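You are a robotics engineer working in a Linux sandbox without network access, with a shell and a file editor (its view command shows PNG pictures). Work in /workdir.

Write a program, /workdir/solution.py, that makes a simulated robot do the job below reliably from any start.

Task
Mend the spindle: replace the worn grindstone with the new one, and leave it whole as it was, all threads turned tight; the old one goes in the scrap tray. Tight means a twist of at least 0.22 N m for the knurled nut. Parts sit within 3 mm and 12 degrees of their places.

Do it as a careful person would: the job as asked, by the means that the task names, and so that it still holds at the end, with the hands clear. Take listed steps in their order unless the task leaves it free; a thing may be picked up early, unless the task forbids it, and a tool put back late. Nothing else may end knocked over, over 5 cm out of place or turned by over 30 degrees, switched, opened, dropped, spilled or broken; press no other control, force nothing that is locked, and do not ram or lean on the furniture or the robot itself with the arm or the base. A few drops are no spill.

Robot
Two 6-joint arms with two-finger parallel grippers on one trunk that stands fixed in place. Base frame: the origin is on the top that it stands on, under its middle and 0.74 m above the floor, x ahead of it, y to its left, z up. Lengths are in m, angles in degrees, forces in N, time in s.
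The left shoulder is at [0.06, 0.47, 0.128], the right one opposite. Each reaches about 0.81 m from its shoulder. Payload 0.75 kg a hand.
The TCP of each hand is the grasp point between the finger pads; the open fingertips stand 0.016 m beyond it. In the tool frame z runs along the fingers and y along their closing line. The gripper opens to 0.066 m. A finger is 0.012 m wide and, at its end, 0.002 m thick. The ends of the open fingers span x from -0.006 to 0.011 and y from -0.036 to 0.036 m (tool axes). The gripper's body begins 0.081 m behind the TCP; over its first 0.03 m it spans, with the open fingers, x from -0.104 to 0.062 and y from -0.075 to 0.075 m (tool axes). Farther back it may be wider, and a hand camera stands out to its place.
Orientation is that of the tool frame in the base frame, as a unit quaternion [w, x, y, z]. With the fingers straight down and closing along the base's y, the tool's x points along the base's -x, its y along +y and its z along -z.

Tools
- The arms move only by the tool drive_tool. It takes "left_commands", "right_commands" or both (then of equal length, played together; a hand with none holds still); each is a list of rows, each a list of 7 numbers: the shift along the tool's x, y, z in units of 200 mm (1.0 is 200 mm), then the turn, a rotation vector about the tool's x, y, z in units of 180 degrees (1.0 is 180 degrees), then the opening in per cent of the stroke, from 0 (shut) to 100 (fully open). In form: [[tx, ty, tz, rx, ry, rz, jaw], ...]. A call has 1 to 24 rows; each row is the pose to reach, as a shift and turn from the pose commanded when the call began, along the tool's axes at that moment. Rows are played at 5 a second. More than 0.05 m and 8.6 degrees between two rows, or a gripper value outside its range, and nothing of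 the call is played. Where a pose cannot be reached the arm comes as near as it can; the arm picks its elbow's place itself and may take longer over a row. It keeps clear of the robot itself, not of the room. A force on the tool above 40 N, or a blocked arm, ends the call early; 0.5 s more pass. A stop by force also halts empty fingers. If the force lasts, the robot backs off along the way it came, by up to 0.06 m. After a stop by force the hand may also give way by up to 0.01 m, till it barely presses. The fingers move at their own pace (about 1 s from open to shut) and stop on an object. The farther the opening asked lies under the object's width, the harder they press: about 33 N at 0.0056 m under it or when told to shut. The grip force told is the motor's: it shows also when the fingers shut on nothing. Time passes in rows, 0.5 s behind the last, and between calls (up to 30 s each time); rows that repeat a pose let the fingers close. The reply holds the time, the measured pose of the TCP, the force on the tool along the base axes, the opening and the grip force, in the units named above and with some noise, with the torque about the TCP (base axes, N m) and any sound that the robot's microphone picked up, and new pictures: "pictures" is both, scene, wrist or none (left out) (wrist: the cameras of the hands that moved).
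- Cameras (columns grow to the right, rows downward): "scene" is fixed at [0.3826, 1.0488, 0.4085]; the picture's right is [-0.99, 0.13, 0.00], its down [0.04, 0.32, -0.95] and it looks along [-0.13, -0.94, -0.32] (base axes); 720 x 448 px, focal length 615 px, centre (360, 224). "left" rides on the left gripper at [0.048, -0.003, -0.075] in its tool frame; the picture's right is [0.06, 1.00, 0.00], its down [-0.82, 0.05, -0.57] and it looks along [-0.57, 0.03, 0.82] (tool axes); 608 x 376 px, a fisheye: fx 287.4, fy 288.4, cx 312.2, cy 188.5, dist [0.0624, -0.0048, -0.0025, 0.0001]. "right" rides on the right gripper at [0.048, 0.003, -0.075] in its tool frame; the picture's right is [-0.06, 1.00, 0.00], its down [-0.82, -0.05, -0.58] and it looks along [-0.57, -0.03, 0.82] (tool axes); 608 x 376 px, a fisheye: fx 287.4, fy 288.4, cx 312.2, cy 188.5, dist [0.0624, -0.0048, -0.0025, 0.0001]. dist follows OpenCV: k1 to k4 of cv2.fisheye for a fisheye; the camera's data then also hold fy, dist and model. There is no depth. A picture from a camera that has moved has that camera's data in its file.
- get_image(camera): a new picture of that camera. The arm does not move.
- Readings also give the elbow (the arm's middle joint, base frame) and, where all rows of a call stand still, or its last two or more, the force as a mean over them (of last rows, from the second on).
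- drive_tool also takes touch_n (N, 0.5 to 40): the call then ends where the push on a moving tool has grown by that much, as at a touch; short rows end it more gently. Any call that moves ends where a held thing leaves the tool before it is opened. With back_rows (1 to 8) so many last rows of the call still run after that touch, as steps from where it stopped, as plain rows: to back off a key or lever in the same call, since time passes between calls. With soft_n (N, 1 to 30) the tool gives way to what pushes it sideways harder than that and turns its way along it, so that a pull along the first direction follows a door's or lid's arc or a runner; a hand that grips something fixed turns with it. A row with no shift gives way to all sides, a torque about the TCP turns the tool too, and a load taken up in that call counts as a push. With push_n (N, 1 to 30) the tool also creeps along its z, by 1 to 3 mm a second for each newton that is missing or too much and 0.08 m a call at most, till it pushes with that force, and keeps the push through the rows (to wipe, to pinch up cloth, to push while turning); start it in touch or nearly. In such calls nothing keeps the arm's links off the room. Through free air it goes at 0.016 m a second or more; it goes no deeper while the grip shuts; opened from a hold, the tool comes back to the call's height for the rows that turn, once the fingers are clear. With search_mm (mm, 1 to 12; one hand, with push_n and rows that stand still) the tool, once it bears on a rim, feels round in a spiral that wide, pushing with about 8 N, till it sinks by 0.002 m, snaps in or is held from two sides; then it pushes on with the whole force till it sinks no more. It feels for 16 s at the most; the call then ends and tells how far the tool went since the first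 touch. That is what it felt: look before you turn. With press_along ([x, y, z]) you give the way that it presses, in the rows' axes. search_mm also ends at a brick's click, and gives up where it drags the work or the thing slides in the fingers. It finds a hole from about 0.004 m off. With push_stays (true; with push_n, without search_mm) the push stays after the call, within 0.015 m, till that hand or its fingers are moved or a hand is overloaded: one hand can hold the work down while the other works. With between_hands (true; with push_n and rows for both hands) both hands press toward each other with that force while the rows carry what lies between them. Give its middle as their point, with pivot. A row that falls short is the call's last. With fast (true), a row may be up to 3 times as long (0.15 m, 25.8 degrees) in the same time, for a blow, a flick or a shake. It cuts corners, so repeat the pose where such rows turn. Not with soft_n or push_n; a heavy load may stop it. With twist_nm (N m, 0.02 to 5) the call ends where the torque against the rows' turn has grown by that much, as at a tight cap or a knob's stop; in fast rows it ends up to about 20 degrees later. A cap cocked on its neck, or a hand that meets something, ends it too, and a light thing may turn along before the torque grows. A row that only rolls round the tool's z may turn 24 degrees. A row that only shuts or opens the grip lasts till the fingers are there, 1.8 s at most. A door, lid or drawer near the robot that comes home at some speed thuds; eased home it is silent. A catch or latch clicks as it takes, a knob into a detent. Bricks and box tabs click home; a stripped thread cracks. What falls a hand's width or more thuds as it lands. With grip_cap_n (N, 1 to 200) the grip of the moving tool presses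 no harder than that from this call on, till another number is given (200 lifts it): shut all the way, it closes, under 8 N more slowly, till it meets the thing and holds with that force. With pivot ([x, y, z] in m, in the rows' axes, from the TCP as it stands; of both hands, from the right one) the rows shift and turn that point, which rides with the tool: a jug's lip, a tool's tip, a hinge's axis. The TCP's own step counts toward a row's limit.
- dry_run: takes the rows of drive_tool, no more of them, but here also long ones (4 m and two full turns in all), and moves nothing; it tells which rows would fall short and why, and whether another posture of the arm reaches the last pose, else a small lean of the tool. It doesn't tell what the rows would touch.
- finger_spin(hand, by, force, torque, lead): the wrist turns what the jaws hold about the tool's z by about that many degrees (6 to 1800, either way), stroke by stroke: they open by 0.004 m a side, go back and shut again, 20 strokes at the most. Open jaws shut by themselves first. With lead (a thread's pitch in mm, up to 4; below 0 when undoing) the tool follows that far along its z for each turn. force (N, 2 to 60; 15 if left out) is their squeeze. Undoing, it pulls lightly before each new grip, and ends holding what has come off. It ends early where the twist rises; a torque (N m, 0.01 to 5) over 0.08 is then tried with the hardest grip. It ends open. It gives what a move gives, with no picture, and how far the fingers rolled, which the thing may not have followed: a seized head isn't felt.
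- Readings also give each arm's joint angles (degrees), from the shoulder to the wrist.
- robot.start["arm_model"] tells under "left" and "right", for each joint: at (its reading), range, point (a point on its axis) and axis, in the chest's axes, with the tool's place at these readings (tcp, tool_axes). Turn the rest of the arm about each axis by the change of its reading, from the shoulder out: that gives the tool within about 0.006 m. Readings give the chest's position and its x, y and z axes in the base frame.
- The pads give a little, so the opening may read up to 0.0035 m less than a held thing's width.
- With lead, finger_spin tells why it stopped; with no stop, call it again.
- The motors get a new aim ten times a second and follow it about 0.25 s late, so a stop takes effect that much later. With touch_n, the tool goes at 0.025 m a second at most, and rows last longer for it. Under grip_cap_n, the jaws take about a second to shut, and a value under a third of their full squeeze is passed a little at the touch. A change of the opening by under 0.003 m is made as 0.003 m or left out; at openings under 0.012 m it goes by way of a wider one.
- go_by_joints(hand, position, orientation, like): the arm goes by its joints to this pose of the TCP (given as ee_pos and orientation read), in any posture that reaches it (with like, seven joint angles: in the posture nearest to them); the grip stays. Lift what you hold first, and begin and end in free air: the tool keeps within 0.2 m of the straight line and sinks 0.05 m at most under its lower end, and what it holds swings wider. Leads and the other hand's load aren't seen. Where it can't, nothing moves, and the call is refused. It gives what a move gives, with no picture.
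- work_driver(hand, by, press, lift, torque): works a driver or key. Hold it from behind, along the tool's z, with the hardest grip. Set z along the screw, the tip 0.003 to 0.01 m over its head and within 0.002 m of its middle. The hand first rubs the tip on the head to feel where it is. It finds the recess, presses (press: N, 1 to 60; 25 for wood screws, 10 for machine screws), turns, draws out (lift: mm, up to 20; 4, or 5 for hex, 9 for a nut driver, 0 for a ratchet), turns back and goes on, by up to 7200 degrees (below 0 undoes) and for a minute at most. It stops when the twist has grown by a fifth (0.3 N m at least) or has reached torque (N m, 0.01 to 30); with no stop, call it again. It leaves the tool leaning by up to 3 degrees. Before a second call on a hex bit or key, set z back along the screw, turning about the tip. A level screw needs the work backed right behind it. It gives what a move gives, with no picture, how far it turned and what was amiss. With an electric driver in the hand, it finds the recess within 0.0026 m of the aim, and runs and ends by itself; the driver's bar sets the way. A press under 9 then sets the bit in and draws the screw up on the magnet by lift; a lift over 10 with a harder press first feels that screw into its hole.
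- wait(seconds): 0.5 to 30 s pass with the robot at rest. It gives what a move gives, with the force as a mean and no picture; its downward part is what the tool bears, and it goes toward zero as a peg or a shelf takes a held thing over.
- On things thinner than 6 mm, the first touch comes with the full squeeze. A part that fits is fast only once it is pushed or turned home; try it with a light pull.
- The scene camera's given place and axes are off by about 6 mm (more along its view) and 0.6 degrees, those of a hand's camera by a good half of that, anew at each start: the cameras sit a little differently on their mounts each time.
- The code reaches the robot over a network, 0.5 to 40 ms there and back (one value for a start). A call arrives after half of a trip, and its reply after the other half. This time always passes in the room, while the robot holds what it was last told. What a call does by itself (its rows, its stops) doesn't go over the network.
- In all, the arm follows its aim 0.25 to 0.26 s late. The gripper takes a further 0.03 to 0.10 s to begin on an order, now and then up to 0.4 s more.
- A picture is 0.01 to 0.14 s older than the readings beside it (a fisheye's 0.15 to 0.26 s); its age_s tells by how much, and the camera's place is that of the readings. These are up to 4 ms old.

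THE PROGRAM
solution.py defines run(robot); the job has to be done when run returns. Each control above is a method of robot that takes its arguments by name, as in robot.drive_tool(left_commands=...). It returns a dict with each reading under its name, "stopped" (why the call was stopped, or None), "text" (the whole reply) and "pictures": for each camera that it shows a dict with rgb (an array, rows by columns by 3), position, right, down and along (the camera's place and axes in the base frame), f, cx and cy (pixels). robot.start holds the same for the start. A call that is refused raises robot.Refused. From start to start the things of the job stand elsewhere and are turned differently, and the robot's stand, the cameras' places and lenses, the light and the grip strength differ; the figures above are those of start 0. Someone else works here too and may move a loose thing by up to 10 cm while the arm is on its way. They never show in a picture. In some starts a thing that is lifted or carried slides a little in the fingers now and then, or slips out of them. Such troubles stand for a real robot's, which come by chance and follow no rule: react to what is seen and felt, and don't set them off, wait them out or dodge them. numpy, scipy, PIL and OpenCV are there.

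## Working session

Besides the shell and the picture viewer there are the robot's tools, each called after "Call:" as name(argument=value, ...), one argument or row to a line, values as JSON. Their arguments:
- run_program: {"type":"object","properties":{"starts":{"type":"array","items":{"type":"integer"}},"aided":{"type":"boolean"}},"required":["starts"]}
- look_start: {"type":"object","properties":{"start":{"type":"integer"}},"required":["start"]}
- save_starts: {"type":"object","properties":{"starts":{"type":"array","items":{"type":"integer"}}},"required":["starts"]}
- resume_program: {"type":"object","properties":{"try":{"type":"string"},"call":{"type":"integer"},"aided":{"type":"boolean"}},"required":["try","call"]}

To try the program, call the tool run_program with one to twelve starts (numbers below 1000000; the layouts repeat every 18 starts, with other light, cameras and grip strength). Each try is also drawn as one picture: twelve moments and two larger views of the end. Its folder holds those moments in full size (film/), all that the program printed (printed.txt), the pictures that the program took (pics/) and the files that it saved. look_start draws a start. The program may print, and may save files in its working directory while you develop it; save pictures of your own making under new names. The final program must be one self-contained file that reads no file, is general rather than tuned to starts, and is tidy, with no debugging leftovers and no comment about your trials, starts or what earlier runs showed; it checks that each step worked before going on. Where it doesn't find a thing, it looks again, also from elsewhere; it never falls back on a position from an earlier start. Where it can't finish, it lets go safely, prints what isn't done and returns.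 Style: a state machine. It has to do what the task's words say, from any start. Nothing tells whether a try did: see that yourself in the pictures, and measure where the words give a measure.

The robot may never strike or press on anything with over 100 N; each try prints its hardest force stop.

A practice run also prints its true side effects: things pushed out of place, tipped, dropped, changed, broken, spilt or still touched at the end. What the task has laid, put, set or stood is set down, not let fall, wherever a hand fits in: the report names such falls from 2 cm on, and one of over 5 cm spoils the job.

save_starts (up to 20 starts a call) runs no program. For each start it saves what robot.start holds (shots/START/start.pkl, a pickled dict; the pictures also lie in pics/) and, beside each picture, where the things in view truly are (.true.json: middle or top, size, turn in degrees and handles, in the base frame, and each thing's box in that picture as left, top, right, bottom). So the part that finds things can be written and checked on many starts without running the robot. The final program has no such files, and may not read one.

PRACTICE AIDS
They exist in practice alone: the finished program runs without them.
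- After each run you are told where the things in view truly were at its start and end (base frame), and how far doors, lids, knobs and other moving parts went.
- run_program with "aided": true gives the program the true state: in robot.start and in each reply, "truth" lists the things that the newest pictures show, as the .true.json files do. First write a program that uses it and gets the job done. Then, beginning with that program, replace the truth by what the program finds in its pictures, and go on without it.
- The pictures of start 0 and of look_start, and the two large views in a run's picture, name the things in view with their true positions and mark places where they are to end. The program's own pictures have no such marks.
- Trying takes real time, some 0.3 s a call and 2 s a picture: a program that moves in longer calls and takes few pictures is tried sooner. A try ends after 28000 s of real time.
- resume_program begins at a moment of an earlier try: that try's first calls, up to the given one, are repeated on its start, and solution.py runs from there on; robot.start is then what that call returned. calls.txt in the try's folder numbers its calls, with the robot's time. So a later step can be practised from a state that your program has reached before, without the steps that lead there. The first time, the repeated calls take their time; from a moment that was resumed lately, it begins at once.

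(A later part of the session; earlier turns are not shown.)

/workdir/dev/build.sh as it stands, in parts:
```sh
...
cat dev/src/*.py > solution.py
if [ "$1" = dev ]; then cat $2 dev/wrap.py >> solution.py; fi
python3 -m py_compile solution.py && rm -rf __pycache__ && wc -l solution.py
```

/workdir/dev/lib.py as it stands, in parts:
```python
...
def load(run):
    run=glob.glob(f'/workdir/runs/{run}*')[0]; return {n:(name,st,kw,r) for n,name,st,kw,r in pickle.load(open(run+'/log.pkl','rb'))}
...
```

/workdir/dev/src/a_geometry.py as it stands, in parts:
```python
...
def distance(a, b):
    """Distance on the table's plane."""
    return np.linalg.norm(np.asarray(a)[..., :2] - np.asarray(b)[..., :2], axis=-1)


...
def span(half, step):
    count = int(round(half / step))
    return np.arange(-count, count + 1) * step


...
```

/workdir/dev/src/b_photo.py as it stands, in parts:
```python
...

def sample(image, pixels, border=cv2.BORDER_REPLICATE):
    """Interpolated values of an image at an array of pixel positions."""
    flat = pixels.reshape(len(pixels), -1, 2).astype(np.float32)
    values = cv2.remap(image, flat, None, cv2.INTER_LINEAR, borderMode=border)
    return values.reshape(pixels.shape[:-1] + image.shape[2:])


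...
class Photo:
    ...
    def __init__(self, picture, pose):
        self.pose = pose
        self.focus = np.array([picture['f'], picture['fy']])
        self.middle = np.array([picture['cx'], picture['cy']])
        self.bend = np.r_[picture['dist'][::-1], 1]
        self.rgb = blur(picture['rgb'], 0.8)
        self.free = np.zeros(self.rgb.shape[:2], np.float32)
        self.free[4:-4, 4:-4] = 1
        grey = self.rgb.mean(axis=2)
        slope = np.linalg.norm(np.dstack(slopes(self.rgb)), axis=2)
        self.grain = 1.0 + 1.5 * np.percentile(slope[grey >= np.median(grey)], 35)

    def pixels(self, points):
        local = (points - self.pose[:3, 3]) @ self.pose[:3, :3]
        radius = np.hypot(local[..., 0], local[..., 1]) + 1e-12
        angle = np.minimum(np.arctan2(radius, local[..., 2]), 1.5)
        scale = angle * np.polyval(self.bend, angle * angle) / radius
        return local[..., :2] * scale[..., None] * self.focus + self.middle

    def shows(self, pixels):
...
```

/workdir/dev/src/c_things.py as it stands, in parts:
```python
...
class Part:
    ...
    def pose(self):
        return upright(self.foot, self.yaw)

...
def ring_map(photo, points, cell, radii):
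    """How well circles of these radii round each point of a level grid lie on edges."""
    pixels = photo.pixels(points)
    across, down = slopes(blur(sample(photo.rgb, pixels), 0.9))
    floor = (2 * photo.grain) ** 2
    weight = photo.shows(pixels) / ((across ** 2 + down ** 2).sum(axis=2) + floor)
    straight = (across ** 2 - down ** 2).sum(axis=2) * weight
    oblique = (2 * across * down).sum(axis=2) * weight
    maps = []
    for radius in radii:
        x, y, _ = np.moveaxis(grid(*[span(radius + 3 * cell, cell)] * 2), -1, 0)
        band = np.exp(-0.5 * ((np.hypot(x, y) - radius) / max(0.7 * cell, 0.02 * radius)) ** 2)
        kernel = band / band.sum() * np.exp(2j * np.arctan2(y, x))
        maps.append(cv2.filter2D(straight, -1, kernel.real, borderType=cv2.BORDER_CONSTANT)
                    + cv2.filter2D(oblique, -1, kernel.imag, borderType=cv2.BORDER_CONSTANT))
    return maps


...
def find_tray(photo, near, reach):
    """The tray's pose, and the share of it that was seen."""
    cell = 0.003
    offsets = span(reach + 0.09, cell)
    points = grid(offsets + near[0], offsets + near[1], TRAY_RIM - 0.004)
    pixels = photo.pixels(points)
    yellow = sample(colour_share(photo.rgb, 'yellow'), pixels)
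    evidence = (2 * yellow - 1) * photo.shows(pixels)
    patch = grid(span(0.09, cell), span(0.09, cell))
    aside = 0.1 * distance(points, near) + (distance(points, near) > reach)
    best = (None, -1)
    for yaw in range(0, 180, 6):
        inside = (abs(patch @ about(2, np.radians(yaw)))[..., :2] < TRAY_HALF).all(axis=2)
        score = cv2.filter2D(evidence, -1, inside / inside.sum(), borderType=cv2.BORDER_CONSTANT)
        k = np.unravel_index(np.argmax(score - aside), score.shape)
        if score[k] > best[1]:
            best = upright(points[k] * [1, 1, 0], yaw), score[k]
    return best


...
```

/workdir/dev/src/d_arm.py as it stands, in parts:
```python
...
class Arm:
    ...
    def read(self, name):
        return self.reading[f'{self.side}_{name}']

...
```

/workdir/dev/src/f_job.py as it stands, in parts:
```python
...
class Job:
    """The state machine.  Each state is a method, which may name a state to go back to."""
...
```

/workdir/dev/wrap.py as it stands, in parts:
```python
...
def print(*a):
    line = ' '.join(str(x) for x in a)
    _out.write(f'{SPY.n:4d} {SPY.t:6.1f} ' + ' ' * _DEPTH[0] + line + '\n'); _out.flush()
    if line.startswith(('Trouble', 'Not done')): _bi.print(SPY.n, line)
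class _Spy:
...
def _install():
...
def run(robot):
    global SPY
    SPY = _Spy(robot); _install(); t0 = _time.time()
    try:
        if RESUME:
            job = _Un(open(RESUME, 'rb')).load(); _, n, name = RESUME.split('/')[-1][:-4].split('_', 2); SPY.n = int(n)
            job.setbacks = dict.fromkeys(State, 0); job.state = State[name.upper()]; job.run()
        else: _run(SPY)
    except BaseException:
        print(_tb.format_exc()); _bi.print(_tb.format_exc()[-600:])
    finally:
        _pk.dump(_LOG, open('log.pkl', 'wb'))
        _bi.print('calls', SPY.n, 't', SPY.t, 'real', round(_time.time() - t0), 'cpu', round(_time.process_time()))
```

```bash
cd /workdir; grep -v fit_part runs/022_start1/out.txt | cut -c1-260 | sed -n '12,200p'; cd dev; python3 - <<'E'
from lib import *
L=load('022')
import collections
acc=collections.defaultdict(lambda:[0,0,0]); t=0
for n,(name,st,kw,r) in L.items():
    key=(name,tuple(s for s in st if s not in('call','drive','follow'))[:2]); dt=r.get('t',t)-t; t=r.get('t',t)
    a=acc[key]; a[0]+=1; a[1]+=r['real']; a[2]+=dt
for k,v in sorted(acc.items(),key=lambda x:-x[1][1]): print(k,v[0],round(v[1]),round(v[2]))
E
```

```text
  17   19.0  look_at left (180.4,180.2,62.0) 30 110
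  18   51.7   travel . right (300.0,-420.0,325.0) y-0/l-0 = None miss (-1.6,0.6,1.4)
  19   54.8   travel . left (147.6,270.2,288.8) y-70/l-10 = None miss (0.3,-0.7,0.6)
  20   54.8  = . 
  20   54.8  learn . left . (180.4,180.2,12.0) = True 
  20   54.8  learn . left . (176.0,172.3,12.0) = False 
  20   54.8  learn . left . (176.0,172.3,12.0) = False 
  20   54.8  learn . left . (176.0,172.3,12.0) = True 
  20   54.8  learn . left . (176.0,172.3,12.0) = True 
  20   54.8  learn . right . (176.0,172.3,12.0) = False 
  20   54.8  learn . right . (176.0,172.3,12.0) = False 
  20   54.8  learn . right . (176.0,172.3,12.0) = False 
  20   54.8  learn . right . (176.0,172.3,12.0) = False 
  20   54.8  look_at left (176.0,172.3,62.0) 12 110
  22   59.3   travel . left (171.7,184.0,307.9) y-70/l10 = None miss (1.8,-1.0,-1.2)
  23   59.3  = . 
  23   59.3  learn . left . (176.0,172.3,12.0) = True 
  23   59.3  choose_stances  = None left stroke (np.int64(-160), np.int64(-20)) lean 0 (179.6,172.3,84.2) y-80/l10 (178.1,173.7,109.0) y-110/l-0 (178.5,173.6,120.0) y-100/l-0 (179.8,173.7,150.0) y-70/l-0 spindle (178.9,176.0,0.0)@-135 err(1.9,-1.0,0.0) tilt 0 
  23   59.3 guard_off 
  23   59.3  take guard table
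  23   59.3   take_hold left guard .
  24   67.9    travel . left (179.8,173.7,209.0) y-70/l-0 = None miss (-0.7,-1.5,0.0)
  25   67.9    track . guard = None (179.0,175.6,12.7) err(2.0,-1.4,0.7) tilt 0 yaw -135.0
  28   70.8    settle left (179.8,173.3,169.7) y-70/l-0 = None miss (-0.5,0.0,0.5) 0.1deg
  29   70.8    track . guard = None (179.0,175.6,13.1) err(2.0,-1.4,1.1) tilt 0 yaw -135.0
  33   73.9    lower left (179.8,173.3,151.1) y-70/l-0 = False miss (0.6,1.0,0.2) F [2.6, -6.7, 1.7]
  35   75.2    check_hold left guard = None hold (1.8,0.7,137.6) w 0.0251 err(1.9,-1.7,1.8) tilt 0 yaw -135.0
  35   75.2   = True w 0.0251 hold (1.8,0.7,137.6)
  36   78.1   ** stopped: None heard: pop
  36   78.1  = left 
  36   78.1  park left spindle
  36   78.1   choose_spot left spindle = (380.0,180.0,0.0)@-105 
  36   78.1   set_down left (380.0,180.0,0.0)@-105
  38   81.9    travel . left (381.2,178.6,182.6) y-40/l0 = None miss (3.6,-1.2,-7.7)
  39   81.9    check_hold left guard = None hold (1.3,0.6,138.0) w 0.0251 err(0.2,-1.3,3.1) tilt 0 yaw -105.0
  45   86.8    settle left (381.0,178.9,168.0) y-40/l0 = None miss (0.0,0.4,2.5) 0.3deg
  55   94.2    lower left (381.0,178.9,120.0) y-40/l0 = True miss (-0.2,-0.4,20.4) F [-1.0, 0.4, 5.7]
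  57   96.8   let_go left table = None 
  57   96.8 nut_off 
  57   96.8  take_hold left nut .
  59   99.8   travel . left (181.3,175.2,176.0) y-20/l-0 = None miss (0.1,-0.1,1.5)
  60   99.8   track . nut = None (178.5,175.9,102.3) err(1.5,-1.1,2.3) tilt 0 yaw -135.0
  63  102.7   settle left (180.9,175.1,138.3) y-20/l-0 = None miss (-0.2,0.2,0.7) 0.1deg
  64  102.7   track . nut = None (179.0,176.0,101.4) err(2.0,-1.0,1.4) tilt 0 yaw -135.0
  69  106.5   lower left (181.4,175.1,121.4) y-20/l-0 = False miss (-0.3,0.3,-0.6) F [-0.4, -0.8, 1.6]
  71  107.8   check_hold left nut = None hold (1.8,0.2,18.5) w 0.0329 err(2.3,-1.1,2.1) tilt 0 yaw -135.0
  71  107.8  = True w 0.0329 hold (1.8,0.2,18.5)
  74  113.4   track . nut = None (177.6,175.3,100.9) err(0.6,-1.7,0.9) tilt 0 yaw -135.0
  79  121.4  turn_nut -160 -20 = False foot (177.6,175.3,101.6) T 0.06 F [-0.3, 2.8, -8.6] w 0.0329 err(0.6,-1.7,0.6) tilt 0 yaw 4.0
  82  126.9   track . nut = None (177.4,175.6,102.2) err(0.4,-1.4,1.2) tilt 0 yaw 4.0
  86  133.8  turn_nut -160 -20 = False foot (177.4,175.6,102.9) T 0.02 F [1.4, -1.6, -1.1] w 0.0322 err(0.4,-1.4,1.9) tilt 0 yaw 144.0
  89  139.2   track . nut = None (177.5,175.6,102.9) err(0.5,-1.4,1.9) tilt 0 yaw 144.0
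  94  146.8  turn_nut -160 -20 = False foot (177.5,175.6,103.6) T 0.02 F [0.7, 0.1, 2.2] w 0.0329 err(0.5,-1.4,1.6) tilt 0 yaw -76.0
  97  152.3   track . nut = None (177.6,175.8,103.5) err(0.6,-1.2,1.5) tilt 0 yaw -76.0
 102  160.1  turn_nut -160 -20 = False foot (177.6,175.8,104.1) T 0.10 F [-0.8, 1.7, 0.3] w 0.0329 err(0.6,-1.2,1.1) tilt 0 yaw 62.0
 105  165.5   track . nut = None (177.6,175.5,104.5) err(0.6,-1.5,1.5) tilt 0 yaw 62.0
 110  173.3  turn_nut -160 -20 = False foot (177.6,175.5,105.1) T 0.08 F [-1.2, 5.8, 6.8] w 0.0322 err(0.6,-1.5,2.1) tilt 0 yaw -158.0
 113  179.6   track . nut = None (177.4,175.5,105.1) err(0.4,-1.5,2.1) tilt 0 yaw -157.0
 116  185.9  turn_nut -160 -20 = False foot (177.4,175.5,105.7) T 0.05 F [0.2, 1.7, -12.4] w 0.0331 err(0.4,-1.5,1.7) tilt 0 yaw -18.0
 119  191.4   track . nut = None (177.7,175.5,105.9) err(0.7,-1.5,1.9) tilt 0 yaw -18.0
 122  197.8  turn_nut -160 -20 = False foot (177.7,175.5,106.6) T 0.04 F [0.5, 2.8, 0.0] w 0.0329 err(0.7,-1.5,1.6) tilt 0 yaw 121.0
 125  203.3   track . nut = None (177.5,175.7,106.5) err(0.5,-1.3,1.5) tilt 0 yaw 121.0
 130  211.1  turn_nut -160 -20 = False foot (177.5,175.7,107.2) T 0.09 F [-2.9, 10.0, 4.1] w 0.0322 err(0.5,-1.3,2.2) tilt 0 yaw -98.0
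 133  217.4   track . nut = None (177.8,175.4,107.3) err(0.8,-1.6,2.3) tilt 0 yaw -98.0
 137  224.5  turn_nut -160 -20 = False foot (177.8,175.4,108.0) T 0.08 F [-2.0, 6.1, 4.6] w 0.0331 err(0.8,-1.6,2.0) tilt 0 yaw 41.0
 140  230.8   track . nut = None (177.5,175.5,107.8) err(0.5,-1.5,1.8) tilt 0 yaw 41.0
 145  238.6  turn_nut -160 -20 = False foot (177.5,175.5,108.5) T 0.04 F [-1.5, 8.8, 0.0] w 0.0327 err(0.5,-1.5,1.5) tilt 0 yaw -180.0
 148  244.9   track . nut = None (177.3,175.5,108.5) err(0.3,-1.5,1.5) tilt 0 yaw -180.0
 153  252.7  turn_nut -160 -20 = False foot (177.3,175.5,109.2) T 0.04 F [-0.8, 2.2, 1.2] w 0.0322 err(0.3,-1.5,2.2) tilt 0 yaw -37.0
 155  254.2  nut_comes_up  = False 
 158  259.6   track . nut = None (177.4,175.6,109.2) err(0.4,-1.4,2.2) tilt 0 yaw -37.0
 163  267.4  turn_nut -160 -20 = False foot (177.4,175.6,109.9) T 0.10 F [-1.6, 4.2, 0.8] w 0.0329 err(0.4,-1.4,1.9) tilt 0 yaw 103.0
 166  269.6  nut_comes_up  = False 
 169  275.1   track . nut = None (177.5,175.8,110.1) err(0.5,-1.2,2.1) tilt 0 yaw 103.0
 173  281.9  turn_nut -160 -20 = False foot (177.5,175.8,110.7) T 0.04 F [0.7, 1.3, -4.7] w 0.0329 err(0.5,-1.2,1.7) tilt 0 yaw -118.0
 177  284.8  nut_comes_up  = False 
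 180  290.3   track . nut = None (177.5,175.4,110.4) err(0.5,-1.6,1.4) tilt 0 yaw -125.0
 185  298.1  turn_nut -160 -20 = False foot (177.5,175.4,111.1) T 0.08 F [0.7, 4.0, 1.1] w 0.0329 err(0.5,-1.6,2.1) tilt 0 yaw 15.0
 187  299.6  nut_comes_up  = False 
 190  305.1   track . nut = None (177.4,175.4,111.1) err(0.4,-1.6,2.1) tilt 0 yaw 15.0
 193  311.4  turn_nut -160 -20 = False foot (177.4,175.4,111.8) T 0.12 F [-1.3, 5.6, 0.9] w 0.0329 err(0.4,-1.6,1.8) tilt 0 yaw 154.0
 195  312.9  nut_comes_up  = False 
 198  318.3   track . nut = None (177.6,175.5,111.8) err(0.6,-1.5,1.8) tilt 0 yaw 154.0
 201  324.7  turn_nut -160 -20 = False foot (177.6,175.5,112.5) T 0.04 F [-1.9, 5.4, -0.5] w 0.0322 err(0.6,-0.5,2.5) tilt 1 yaw -66.0
 203  326.2  nut_comes_up  = True 
 204  327.3  take nut table
 204  327.3  = left 
 204  327.3  park left spindle
 204  327.3   choose_spot left spindle = (220.0,360.0,0.0)@-10 
 204  327.3   set_down left (220.0,360.0,0.0)@-10
 205  334.7    travel . left (222.8,359.0,64.4) y-10/l0 = None miss (0.3,-1.2,2.2)
 206  334.7    check_hold left nut = None hold (2.9,0.2,19.1) w 0.0322 err(3.3,-0.8,0.4) tilt 0 yaw -56.0
 209  337.0    settle left (222.9,359.3,49.1) y-10/l0 = None miss (0.2,0.4,0.1) 0.4deg
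 219  344.6     ** stopped: stopped in row 1 (left hand): the force on the tool passed its limit at 46 N (the readings are from after the stop); the commanded pose is now the measured one heard: None
 219  344.6 Trouble while trying to unscrew the nut: the left arm did not get there: stopped in row 1 (left hand): the force on the tool passed its limit at 46 N (the readings are from after the stop); the commanded pose is now the measured one
 219  344.6 recover 
 220  345.6 nut_off 
 220  345.6  take nut table
 220  345.6  = left 
 220  345.6  park left spindle
 220  345.6   choose_spot left spindle = (220.0,360.0,0.0)@-10 
 220  345.6   set_down left (220.0,360.0,0.0)@-10
 222  351.4    travel . left (222.9,359.3,64.1) y-10/l0 = None miss (-0.8,-0.8,1.4)
 223  351.4    check_hold left nut = None hold (3.6,0.3,16.8) w 0.0322 err(3.5,-0.6,0.6) tilt 0 yaw -55.0
 226  354.0    settle left (223.6,359.0,46.8) y-10/l0 = None miss (0.1,-0.1,0.0) 0.1deg
 235  361.1     ** stopped: stopped in row 1 (left hand): the force on the tool passed its limit at 52 N (the readings are from after the stop); the commanded pose is now the measured one heard: None
 235  361.1 Trouble while trying to unscrew the nut: the left arm did not get there: stopped in row 1 (left hand): the force on the tool passed its limit at 52 N (the readings are from after the stop); the commanded pose is now the measured one
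 235  361.1 recover 
 236  362.0 nut_off 
 236  362.0  take nut table
 236  362.0  = left 
 236  362.0  park left spindle
 236  362.0 Trouble while trying to unscrew the nut: there is no place to set the nut down
 236  362.0 recover 
 237  364.5 nut_off 
 237  364.5  take nut table
 237  364.5  = left 
 237  364.5  park left spindle
 237  364.5 Trouble while trying to unscrew the nut: there is no place to set the nut down
 237  364.5 recover 
 238  367.4 nut_off 
 238  367.4  take nut table
 238  367.4  = left 
 238  367.4  park left spindle
 238  367.4 Trouble while trying to unscrew the nut: there is no place to set the nut down
 238  367.4 recover 
 239  370.3 nut_off 
 239  370.3  take nut table
 239  370.3  = left 
 239  370.3  park left spindle
 239  370.3 Trouble while trying to unscrew the nut: there is no place to set the nut down
 239  370.3 Not done: unscrew the nut; take off the flange; put the worn stone in the scrap tray; fit the new stone; fit the flange; start the nut on its thread; run the nut down; tighten the nut; fit the guard; check that all is in place
 239  370.3 leave 
 239  370.3  recover 
 240  373.3  park left table
 240  373.3  there is no place to set the nut down
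 242  379.1  travel . left (300.0,420.0,325.0) y-0/l-0 = None miss (-1.7,-1.7,0.2)
('drive_tool', ('move', 'roll_nut')) 16 143 66
('drive_tool', ('move', 'grip_nut')) 16 85 69
('drive_tool', ('set_fingers', 'grip_nut')) 32 70 42
('drive_tool', ('travel', 'go')) 19 67 52
('get_image', ('picture', 'photo')) 27 49 0
('drive_tool', ('steer', 'lower')) 37 45 28
('drive_tool', ('travel', 'retire')) 4 39 42
('drive_tool', ('steer', 'grip_nut')) 37 37 29
('drive_tool', ('steer', 'settle')) 18 26 16
('drive_tool', ('move', 'nut_comes_up')) 10 18 7
('drive_tool', ('set_fingers', 'recover')) 6 18 13
('get_image', ('picture', 'survey')) 8 16 0
('drive_tool', ('nut_comes_up', 'nut_off')) 5 8 4
('drive_tool', ('set_fingers', 'take_hold')) 2 5 3
('drive_tool', ('move', 'take')) 1 4 3
('drive_tool', ('move', 'nut_off')) 1 2 1
('drive_tool', ('move', 'let_go')) 1 2 1
('drive_tool', ('set_fingers', 'let_go')) 1 2 1
('drive_tool', ('lower', 'set_down')) 1 1 1
```

View /workdir/runs/022_start1/film.png

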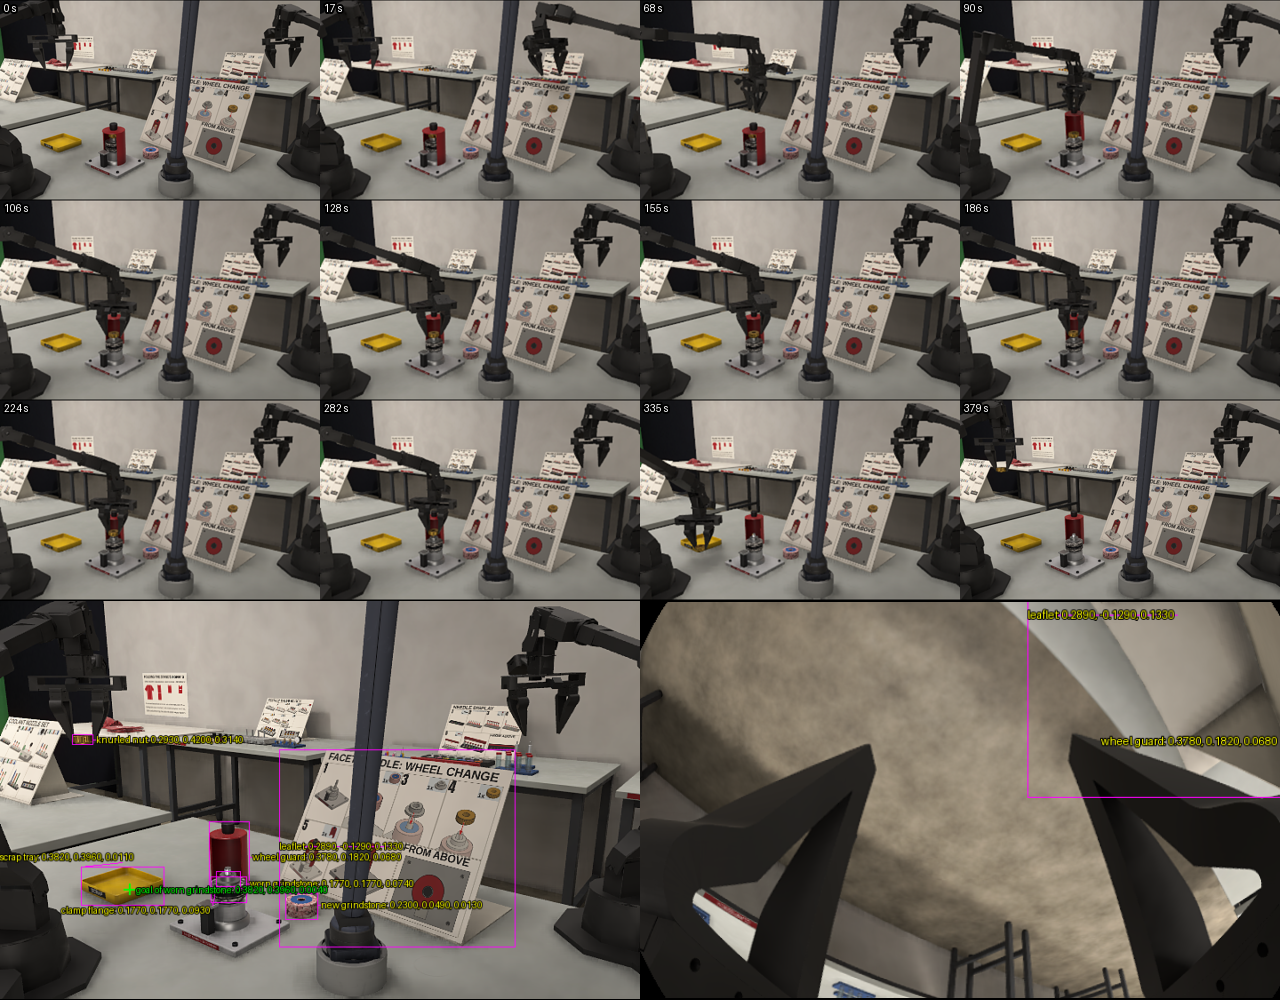

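```bash
cd /workdir/dev; cat >> lib.py <<'E'
def steps(L,a,b,side='left'):
    for n in range(a,b+1):
        name,st,kw,r=L[n]
        if name!='drive_tool': print(n,name); continue
        rows=np.array(kw.get(side+'_commands',[[0]*7]))
        print(n,st[2] if len(st)>2 else '',len(rows),'cmd',np.round(rows[-1,:3]*200,1),'pos',np.round(np.array(r[side+'_ee_pos'])*1e3,1),'F',r[side+'_wrist_force'],'T',r[side+'_ft_torque'],'w',r[side+'_width'],r['stopped'] or '')
E
python3 - <<'E'
from lib import *
L=load('022'); steps(L,207,220); steps(L,226,236); steps(L,46,57)
print(L[219][3]['text'])
L=load('021'); steps(L,66,76);steps(L,234,244)
E
```

```text
207 steer 1 cmd [0.4 0.8 5.9] pos [222.3 361.2  59.1] F [0.5, -0.8, 1.1] T [0.05, 0.11, 0.04] w 0.0322 
208 steer 1 cmd [-0.1  2.1  6. ] pos [223.1 362.1  53.3] F [-0.1, -0.9, 1.9] T [0.05, 0.16, 0.02] w 0.0322 
209 steer 1 cmd [ 1.  -0.3  5.3] pos [222.3 363.3  47.8] F [0.2, -0.3, 2.0] T [0.07, 0.1, -0.02] w 0.0322 
210 steer 1 cmd [ 0.  -0.4  4. ] pos [221.1 363.6  43.8] F [-0.8, 0.4, 1.4] T [0.09, 0.07, -0.07] w 0.0322 
211 steer 1 cmd [-1.  -0.4  4. ] pos [222.  363.   39.9] F [1.1, -0.9, 0.9] T [0.13, 0.11, 0.01] w 0.0322 
212 steer 1 cmd [-0.1 -0.2  4. ] pos [222.7 362.3  36.8] F [0.4, -0.1, 1.9] T [0.12, 0.1, -0.04] w 0.0322 
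213 steer 1 cmd [0.6 0.2 4. ] pos [222.4 362.6  32.7] F [0.8, 0.1, 2.8] T [0.06, 0.11, 0.0] w 0.0322 
214 steer 1 cmd [0.1 0.6 4. ] pos [223.4 363.   28.6] F [1.4, 0.1, 1.3] T [0.01, 0.12, 0.03] w 0.0322 
215 steer 1 cmd [ 1.3 -1.1  4. ] pos [221.8 363.9  25.1] F [1.0, -0.7, 1.5] T [0.08, 0.11, -0.02] w 0.0322 
216 steer 1 cmd [-0.3 -0.9  4. ] pos [221.1 362.6  21.6] F [0.6, -0.5, 2.5] T [0.13, 0.07, -0.03] w 0.0322 
217 steer 1 cmd [-0.8  0.8  4. ] pos [221.9 361.9  18.3] F [-2.9, 0.5, 13.3] T [0.07, 0.11, -0.06] w 0.0322 
218 steer 1 cmd [0.2 0.6 4. ] pos [222.2 361.9  16.6] F [-3.4, 3.4, 21.1] T [0.13, 0.24, 0.02] w 0.0324 
219 steer 1 cmd [0.5 0.5 4. ] pos [222.4 361.8  16.2] F [1.0, -1.2, 4.7] T [0.11, -0.11, -0.02] w 0.0322 stopped in row 1 (left hand): the force on the tool passed its limit at 46 N (the readings are from after the stop); the commanded pose is now the measured one
220 recover 2 cmd [-0.  0. -0.] pos [222.4 361.9  16.2] F [0.3, -0.2, 2.1] T [0.14, -0.06, 0.01] w 0.0322 
226 steer 1 cmd [0.5 0.1 5.1] pos [222.9 362.6  45.4] F [-0.4, -1.1, 2.0] T [0.09, 0.09, -0.04] w 0.0322 
227 steer 1 cmd [ 0.  -0.1  4. ] pos [222.1 363.2  41. ] F [0.1, -0.2, 2.7] T [0.13, 0.06, 0.02] w 0.0322 
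228 steer 1 cmd [-0.7 -0.4  4. ] pos [223.5 362.2  37.5] F [0.5, -0.3, 2.3] T [0.13, 0.09, -0.03] w 0.0322 
229 steer 1 cmd [0.7 0.1 4. ] pos [223.2 362.5  34.3] F [-0.7, -0.6, 2.3] T [0.13, 0.1, -0.03] w 0.0322 
230 steer 1 cmd [ 0.8 -1.1  4. ] pos [222.9 362.4  30.2] F [0.8, 0.0, 2.1] T [0.09, 0.08, -0.06] w 0.0322 
231 steer 1 cmd [ 0.2 -0.   4. ] pos [221.9 362.8  26. ] F [1.3, -0.3, 1.9] T [0.03, 0.1, 0.01] w 0.0322 
232 steer 1 cmd [-0.6 -0.2  4. ] pos [222.6 361.6  22.5] F [1.1, 0.0, 2.5] T [0.04, 0.12, -0.01] w 0.0322 
233 steer 1 cmd [-0.1  1.6  4. ] pos [223.1 362.6  18.1] F [0.5, -0.1, 2.0] T [0.04, 0.16, 0.07] w 0.0322 
234 steer 1 cmd [ 0.8 -1.2  4. ] pos [222.9 363.   16.2] F [-2.4, 2.6, 17.6] T [-0.21, 0.19, -0.03] w 0.0322 
235 steer 1 cmd [ 0.3 -0.5  4. ] pos [223.  363.   16.2] F [0.0, -1.1, 4.5] T [0.15, -0.09, -0.01] w 0.0322 stopped in row 1 (left hand): the force on the tool passed its limit at 52 N (the readings are from after the stop); the commanded pose is now the measured one
236 recover 2 cmd [-0. -0.  0.] pos [223.  363.   16.2] F [0.8, -1.4, 2.2] T [0.09, -0.04, -0.01] w 0.0322 
46 steer 1 cmd [-0.2 -0.3  4. ] pos [382.4 182.6 162.4] F [1.1, -0.4, 1.1] T [0.09, 0.08, 0.03] w 0.0251 
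47 steer 1 cmd [ 0.3 -0.6  4. ] pos [381.8 183.8 158.3] F [1.2, -0.4, -0.3] T [0.06, 0.14, -0.01] w 0.0251 
48 steer 1 cmd [-0.7 -1.8  4. ] pos [381.8 182.9 154.9] F [1.4, 0.0, 1.5] T [0.15, 0.09, -0.05] w 0.0251 
49 steer 1 cmd [-0.2 -0.4  4. ] pos [381.3 181.7 151.2] F [0.4, -0.7, 1.0] T [0.19, 0.08, 0.01] w 0.0251 
50 steer 1 cmd [0.2 1.5 4. ] pos [381.5 182.1 146.8] F [-0.6, 1.0, 0.9] T [-0.07, 0.07, 0.02] w 0.0251 
51 steer 1 cmd [0.2 0.2 4. ] pos [381.9 182.  143.1] F [0.9, -0.2, 1.4] T [0.1, 0.17, 0.01] w 0.0251 
52 steer 1 cmd [0.5 0.  4. ] pos [381.5 182.4 138.9] F [1.3, -0.3, 1.8] T [0.07, 0.17, 0.01] w 0.0251 
53 steer 1 cmd [0.1 0.  4. ] pos [381.4 182.2 136.4] F [1.4, -2.3, 8.4] T [0.27, 0.09, 0.06] w 0.0251 
54 steer 1 cmd [0.2 0.2 4. ] pos [381.3 182.2 136.4] F [0.8, -0.7, 14.1] T [0.18, 0.25, 0.05] w 0.0251 
55 set_down 1 cmd [-0.1 -0.2 -4. ] pos [381.3 182.2 136.4] F [-1.0, 0.4, 5.7] T [-0.11, -0.16, 0.01] w 0.0251 
56 let_go 2 cmd [ 0. -0.  0.] pos [381.3 183.2 135.7] F [1.3, -1.0, 3.7] T [0.06, 0.15, 0.0] w 0.0481 
57 move 4 cmd [ -0.6   0.7 -47.1] pos [381.6 183.  169. ] F [1.5, -0.2, -3.4] T [-0.04, -0.14, 0.02] w 0.0481 
t: 344.6
left_ee_pos: [0.2224, 0.3618, 0.0162]
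left_orientation: [-0.008, 0.117, 0.993, 0.01]
left_wrist_force: [1.0, -1.2, 4.7]
left_ft_torque: [0.11, -0.11, -0.02]
left_width: 0.0322
left_gripper_force: 33.1
left_joint angles: [34.2, -12.4, 0.0, 149.0, -0.8, 44.7, 21.3]
left_elbow: [0.0551, 0.4729, 0.434]
right_ee_pos: [0.2971, -0.4196, 0.327]
right_orientation: [0.005, -0.001, 1.0, 0.004]
right_wrist_force: [-0.1, 0.4, -0.7]
right_ft_torque: [0.01, 0.0, -0.03]
right_width: 0.066
right_gripper_force: 0.0
right_joint angles: [11.7, -19.5, 0.0, 90.9, 0.4, 108.1, 11.7]
right_elbow: [0.0171, -0.4787, 0.4312]
left joints allow a turn about the tool's z of: [190.0, -150.0]
chest position: [-0.0, 0.0, 0.128]
chest axes: [[1.0, 0.0, 0.0001], [0.0, 1.0, 0.0001], [-0.0001, -0.0001, 1.0]]
stops so far: 1, the hardest at 46 N
stopped in row 1 (left hand): the force on the tool passed its limit at 46 N (the readings are from after the stop); the commanded pose is now the measured one
66 steer 1 cmd [ 0.4 -0.1  4. ] pos [176.9 366.4 160. ] F [0.7, -1.3, 1.2] T [0.17, 0.17, 0.0] w 0.025 
67 steer 1 cmd [-0.2  0.4  4. ] pos [177.8 366.3 156.3] F [1.9, -2.0, 1.3] T [0.1, 0.18, 0.0] w 0.025 
68 steer 1 cmd [-0.2 -0.4  4. ] pos [176.8 365.5 152.8] F [-0.6, 0.4, 1.6] T [0.11, 0.21, -0.01] w 0.025 
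69 steer 1 cmd [0.4 0.3 4. ] pos [178.1 367.  148.4] F [-0.5, -1.0, 1.5] T [0.21, 0.12, 0.02] w 0.025 
70 steer 1 cmd [-1.3 -1.2  4. ] pos [177.3 366.6 143.4] F [1.9, -0.4, 1.6] T [0.2, 0.14, 0.03] w 0.025 
71 steer 1 cmd [-0.4 -0.   4. ] pos [176.6 366.2 140.6] F [0.8, -0.2, 1.1] T [0.18, 0.12, 0.0] w 0.025 
72 steer 1 cmd [0.  0.5 4. ] pos [177.  365.1 136.6] F [0.1, -0.5, 1.5] T [0.2, 0.15, 0.03] w 0.025 
73 steer 1 cmd [1.5 0.6 4. ] pos [178.4 364.4 135.6] F [1.6, -2.9, 10.3] T [0.15, 0.34, -0.05] w 0.025 
74 set_down 1 cmd [-1.5 -0.6 -4. ] pos [178.4 364.5 135.6] F [2.8, -1.4, 2.7] T [-0.13, -0.08, 0.04] w 0.025 
75 let_go 2 cmd [0. 0. 0.] pos [177.9 364.8 135.4] F [1.5, -1.4, 1.6] T [-0.11, -0.13, -0.04] w 0.048 
76 move 4 cmd [ -0.6   0.6 -43.7] pos [175.6 365.7 172.3] F [0.7, 0.4, -3.3] T [-0.05, -0.2, -0.03] w 0.048 
234 steer 1 cmd [-1.1  0.6  4. ] pos [358.2 285.7  43.4] F [0.2, -0.2, 2.4] T [0.1, 0.24, 0.06] w 0.033 
235 steer 1 cmd [0.4 0.3 4. ] pos [358.  286.2  39.1] F [1.1, -0.2, 1.1] T [0.06, 0.17, 0.0] w 0.033 
236 steer 1 cmd [ 0.3 -0.1  4. ] pos [358.4 286.6  34.5] F [0.1, -1.2, 1.6] T [0.06, 0.21, 0.03] w 0.033 
237 steer 1 cmd [ 1.3 -0.8  4. ] pos [357.6 285.6  31.3] F [1.6, -0.8, 1.6] T [0.14, 0.11, -0.04] w 0.033 
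238 steer 1 cmd [ 0.8 -0.5  4. ] pos [356.7 284.6  27.4] F [1.1, -0.5, 2.3] T [0.06, 0.19, 0.04] w 0.033 
239 steer 1 cmd [-2.3  2.   4. ] pos [357.4 286.2  23.9] F [-0.1, -0.4, 2.1] T [0.04, 0.21, 0.08] w 0.033 
240 steer 1 cmd [-0.  -0.3  3.9] pos [358.3 286.9  19.6] F [0.7, -1.1, 2.1] T [0.06, 0.2, 0.07] w 0.033 
241 steer 1 cmd [ 2.7 -2.3  3.9] pos [358.2 287.   18.6] F [-0.2, 2.3, 11.4] T [0.15, 0.25, 0.03] w 0.033 
242 set_down 1 cmd [-2.7  2.3 -3.9] pos [358.2 286.9  18.5] F [-1.5, 1.3, 6.2] T [-0.04, 0.03, 0.04] w 0.033 
243 let_go 2 cmd [0. 0. 0.] pos [357.9 287.4  17.5] F [-1.6, 0.7, 0.8] T [-0.08, 0.01, 0.02] w 0.048 
244 move 4 cmd [ -2.8  -2.6 -42.4] pos [358.5 286.9  50.7] F [-0.6, 0.4, -4.7] T [-0.05, -0.2, -0.04] w 0.048 
```

```bash
cd /workdir/dev; cat > replay.py <<'E'
"""replay a logged run through the current source (as long as the kinds of calls agree)"""
from lib import *
class End(BaseException): pass
class Replay:
    class Refused(Exception): pass
    def __init__(s,run,stop=10**9):
        s.L=load(run); s.n=0; s.stop=stop
        d=glob.glob(f'/workdir/runs/{run}*')[0]; st=d.split('start')[1]
        s.start=pickle.load(open(d+'/start.pkl','rb')) if os.path.exists(d+'/start.pkl') else pickle.load(open(f'/workdir/shots/{st}/start.pkl','rb'))
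    def __getattr__(s,name):
        def call(**kw):
            s.n+=1
            if s.n>s.stop or s.n not in s.L or s.L[s.n][0]!=name: raise End(f'{s.n} {name}')
            return s.L[s.n][3]
        return call
if __name__=='__main__':
    import cProfile,pstats
    rb=Replay(sys.argv[1],int(sys.argv[2])); j=Job(rb); pr=cProfile.Profile(); pr.enable()
    try: j.run()
    except End as e: print('end',e)
    pr.disable(); pstats.Stats(pr).sort_stats('cumtime').print_stats(32)
E
python3 replay.py 022 60 | cut -c1-150; python3 -c "
import cv2; print(cv2.getNumThreads())"; env | grep -i thread
```

```text
end 61 drive_tool
         357224 function calls (357216 primitive calls) in 75.056 seconds

   Ordered by: cumulative time
   List reduced from 391 to 32 due to restriction <32>

   ncalls  tottime  percall  cumtime  percall filename:lineno(function)
        1    0.000    0.000   75.056   75.056 /workdir/dev/src/f_job.py:54(run)
        1    0.091    0.091   60.480   60.480 /workdir/dev/src/f_job.py:95(survey)
      510   44.163    0.087   44.163    0.087 {filter2D}
       26    1.239    0.048   40.440    1.555 /workdir/dev/src/c_things.py:164(part_guesses)
       44    0.848    0.019   36.686    0.834 /workdir/dev/src/c_things.py:134(ring_map)
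      346    0.001    0.000   22.724    0.066 {built-in method builtins.max}
        2    0.000    0.000   22.724   11.362 /workdir/dev/src/f_job.py:309(place_tray)
       15    0.000    0.000   22.724    1.515 /workdir/dev/src/f_job.py:310(<genexpr>)
       13    0.388    0.030   22.723    1.748 /workdir/dev/src/c_things.py:244(find_tray)
        1    0.001    0.001   12.682   12.682 /workdir/dev/src/f_job.py:115(gauge)
     2182    9.870    0.005   11.464    0.005 /workdir/dev/src/b_photo.py:50(pixels)
     5764    4.841    0.001    4.841    0.001 {method 'reduce' of 'numpy.ufunc' objects}
        1    0.002    0.002    4.634    4.634 /workdir/dev/src/c_things.py:283(find_leaflet)
       10    0.003    0.000    4.305    0.431 /workdir/dev/src/d_arm.py:177(learn)
        3    0.060    0.020    3.904    1.301 /workdir/dev/src/c_things.py:295(scores)
     1679    0.013    0.000    2.991    0.002 {method 'sum' of 'numpy.ndarray' objects}
     2090    0.034    0.000    1.937    0.001 /workdir/dev/src/b_photo.py:19(sample)
       13    0.023    0.002    1.697    0.131 /workdir/dev/src/b_photo.py:133(align)
        1    0.000    0.000    1.668    1.668 /workdir/dev/src/f_job.py:149(guard_off)
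        6    0.156    0.026    1.631    0.272 /workdir/dev/src/c_things.py:219(plate_guess)
     2090    1.603    0.001    1.603    0.001 {remap}
     3288    1.446    0.000    1.483    0.000 /workdir/dev/src/a_geometry.py:51(apply)
      117    0.552    0.005    1.423    0.012 /workdir/dev/src/a_geometry.py:73(distance)
      147    0.016    0.000    1.228    0.008 /workdir/dev/src/e_room.py:83(arm_gaps)
      177    0.013    0.000    1.174    0.007 /workdir/dev/src/e_room.py:80(gaps)
       17    0.040    0.002    1.161    0.068 /workdir/dev/src/b_photo.py:38(__init__)
      144    0.009    0.000    1.148    0.008 /workdir/dev/src/a_geometry.py:82(grid)
       13    0.000    0.000    1.106    0.085 /workdir/dev/src/f_job.py:245(go)
       15    0.006    0.000    1.092    0.073 /workdir/dev/src/e_room.py:113(travel)


2
```

```bash
cd /workdir; python3 - <<'E'
p='dev/src/b_photo.py'; s=open(p).read()
s=s.replace("self.grain = 1.0 + 1.5 * np.percentile(slope[grey >= np.median(grey)], 35)","self.grain = 1 + 1.5 * float(np.percentile(slope[grey >= np.median(grey)], 35))")
s=s.replace("""        local = (points - self.pose[:3, 3]) @ self.pose[:3, :3]
        radius = np.hypot(local[..., 0], local[..., 1]) + 1e-12
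        angle = np.minimum(np.arctan2(radius, local[..., 2]), 1.5)
        scale = angle * np.polyval(self.bend, angle * angle) / radius
        return local[..., :2] * scale[..., None] * self.focus + self.middle
""","""        x, y, z = np.tensordot(self.pose[:3, :3].T, points - self.pose[:3, 3], (1, -1))
        radius = np.sqrt(x * x + y * y) + 1e-12
        angle = np.minimum(np.arctan2(radius, z), 1.5)
        scale = angle * np.polyval(self.bend, angle * angle) / radius
        return np.stack([x * scale, y * scale], axis=-1) * self.focus + self.middle
""")
s=s.replace('''def sample(image''','''def correlate(image, kernel):
    return cv2.filter2D(np.float32(image), -1, np.float32(kernel), borderType=cv2.BORDER_CONSTANT)


def sample(image''')
open(p,'w').write(s)
p='dev/src/c_things.py'; s=open(p).read()
s=s.replace("""        maps.append(cv2.filter2D(straight, -1, kernel.real, borderType=cv2.BORDER_CONSTANT)
                    + cv2.filter2D(oblique, -1, kernel.imag, borderType=cv2.BORDER_CONSTANT))
""","""        maps.append(correlate(straight, kernel.real) + correlate(oblique, kernel.imag))
""")
s=s.replace("score = cv2.filter2D(evidence, -1, inside / inside.sum(), borderType=cv2.BORDER_CONSTANT)","score = correlate(evidence, inside / inside.sum())")
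s=s.replace("""    cell = 0.003
    offsets = span(reach + 0.09, cell)""","""    cell = 0.002 + reach / 150
    offsets = span(reach + 0.09, cell)""")
open(p,'w').write(s)
p='dev/src/a_geometry.py'; s=open(p).read()
s=s.replace("""    return np.linalg.norm(np.asarray(a)[..., :2] - np.asarray(b)[..., :2], axis=-1)
""","""    a, b = np.asarray(a), np.asarray(b)
    return np.hypot(a[..., 0] - b[..., 0], a[..., 1] - b[..., 1])
""")
open(p,'w').write(s)
p='dev/wrap.py'; s=open(p).read()
s=s.replace("SPY = _Spy(robot); _install()","SPY = _Spy(robot); _pk.dump(dict(robot.start), open('start.pkl', 'wb')); _install()")
s=s.replace("'real', round(_time.time() - t0),","'real', round(_time.time() - t0), 'from', _time.strftime('%H:%M:%S', _time.gmtime(t0)),")
open(p,'w').write(s)
E
cd dev; python3 replay.py 022 60 | cut -c1-150 | head -30
```

```text
end 61 drive_tool
         431215 function calls (431207 primitive calls) in 62.391 seconds

   Ordered by: cumulative time
   List reduced from 400 to 32 due to restriction <32>

   ncalls  tottime  percall  cumtime  percall filename:lineno(function)
        1    0.000    0.000   62.391   62.391 /workdir/dev/src/f_job.py:54(run)
        1    0.066    0.066   43.630   43.630 /workdir/dev/src/f_job.py:95(survey)
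      510    0.015    0.000   33.241    0.065 /workdir/dev/src/b_photo.py:19(correlate)
      510   33.226    0.065   33.226    0.065 {filter2D}
       26    1.013    0.039   32.954    1.267 /workdir/dev/src/c_things.py:163(part_guesses)
       44    0.785    0.018   30.655    0.697 /workdir/dev/src/c_things.py:134(ring_map)
        1    0.001    0.001   16.590   16.590 /workdir/dev/src/f_job.py:115(gauge)
      346    0.001    0.000   14.052    0.041 {built-in method builtins.max}
        2    0.000    0.000   14.052    7.026 /workdir/dev/src/f_job.py:309(place_tray)
       15    0.000    0.000   14.052    0.937 /workdir/dev/src/f_job.py:310(<genexpr>)
       13    0.199    0.015   14.051    1.081 /workdir/dev/src/c_things.py:243(find_tray)
     2182    5.962    0.003   10.848    0.005 /workdir/dev/src/b_photo.py:54(pixels)
        1    0.002    0.002    7.426    7.426 /workdir/dev/src/c_things.py:282(find_leaflet)
        3    0.102    0.034    6.659    2.220 /workdir/dev/src/c_things.py:294(scores)
       10    0.003    0.000    5.147    0.515 /workdir/dev/src/d_arm.py:177(learn)
     5647    3.879    0.001    3.879    0.001 {method 'reduce' of 'numpy.ufunc' objects}
     1679    0.014    0.000    2.651    0.002 {method 'sum' of 'numpy.ndarray' objects}
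     3288    2.121    0.001    2.162    0.001 /workdir/dev/src/a_geometry.py:51(apply)
     2090    0.030    0.000    2.031    0.001 /workdir/dev/src/b_photo.py:23(sample)
       13    0.015    0.001    2.000    0.154 /workdir/dev/src/b_photo.py:137(align)
        1    0.000    0.000    1.971    1.971 /workdir/dev/src/f_job.py:149(guard_off)
```

```bash
ps aux --sort=-%cpu | head -5; uptime; cd /workdir/dev; python3 - <<'E'
import numpy as np, cv2, time
from scipy.signal import fftconvolve
from scipy import fft
im=np.random.rand(630,630).astype(np.float32); k=np.random.rand(61,61).astype(np.float32)
def T(f):
    f(); t=time.time(); c=time.process_time()
    for _ in range(5): f()
    return round((time.time()-t)/5*1e3,1),round((time.process_time()-c)/5*1e3,1)
print(T(lambda:cv2.filter2D(im,-1,k,borderType=cv2.BORDER_CONSTANT)))
print(T(lambda:fftconvolve(im,k,'same')))
ic=(im+1j*im).astype(np.complex64); kc=(k+1j*k).astype(np.complex64)
print(T(lambda:fftconvolve(ic,kc,'same')))
cv2.setNumThreads(1)
print(T(lambda:cv2.filter2D(im,-1,k,borderType=cv2.BORDER_CONSTANT)))
E
```

```text
USER       PID %CPU %MEM    VSZ   RSS TTY      STAT START   TIME COMMAND
root      3637  0.2  0.0      0     0 ?        I    08:53   0:07 [kdamond.0]
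root         1  0.2  0.2  62248 11340 ?        S<Ll 06:45   0:25 /process_api --firecracker-init --addr 0.0.0.0:2024 --max-ws-buffer-size 32768 --block-local-connections --log-vsock-port 5002 --control-vsock-port 5001 --listen-vsock-port 2024 --tcp-readiness-only --auth-required
root        43  0.0  0.0      0     0 ?        SN   06:45   0:03 [khugepaged]
 09:38:32 up  2:53,  0 users,  load average: 0.84, 0.45, 0.25
(223.5, 132.3)
(42.0, 22.8)
(51.8, 40.5)
(207.1, 128.3)
```

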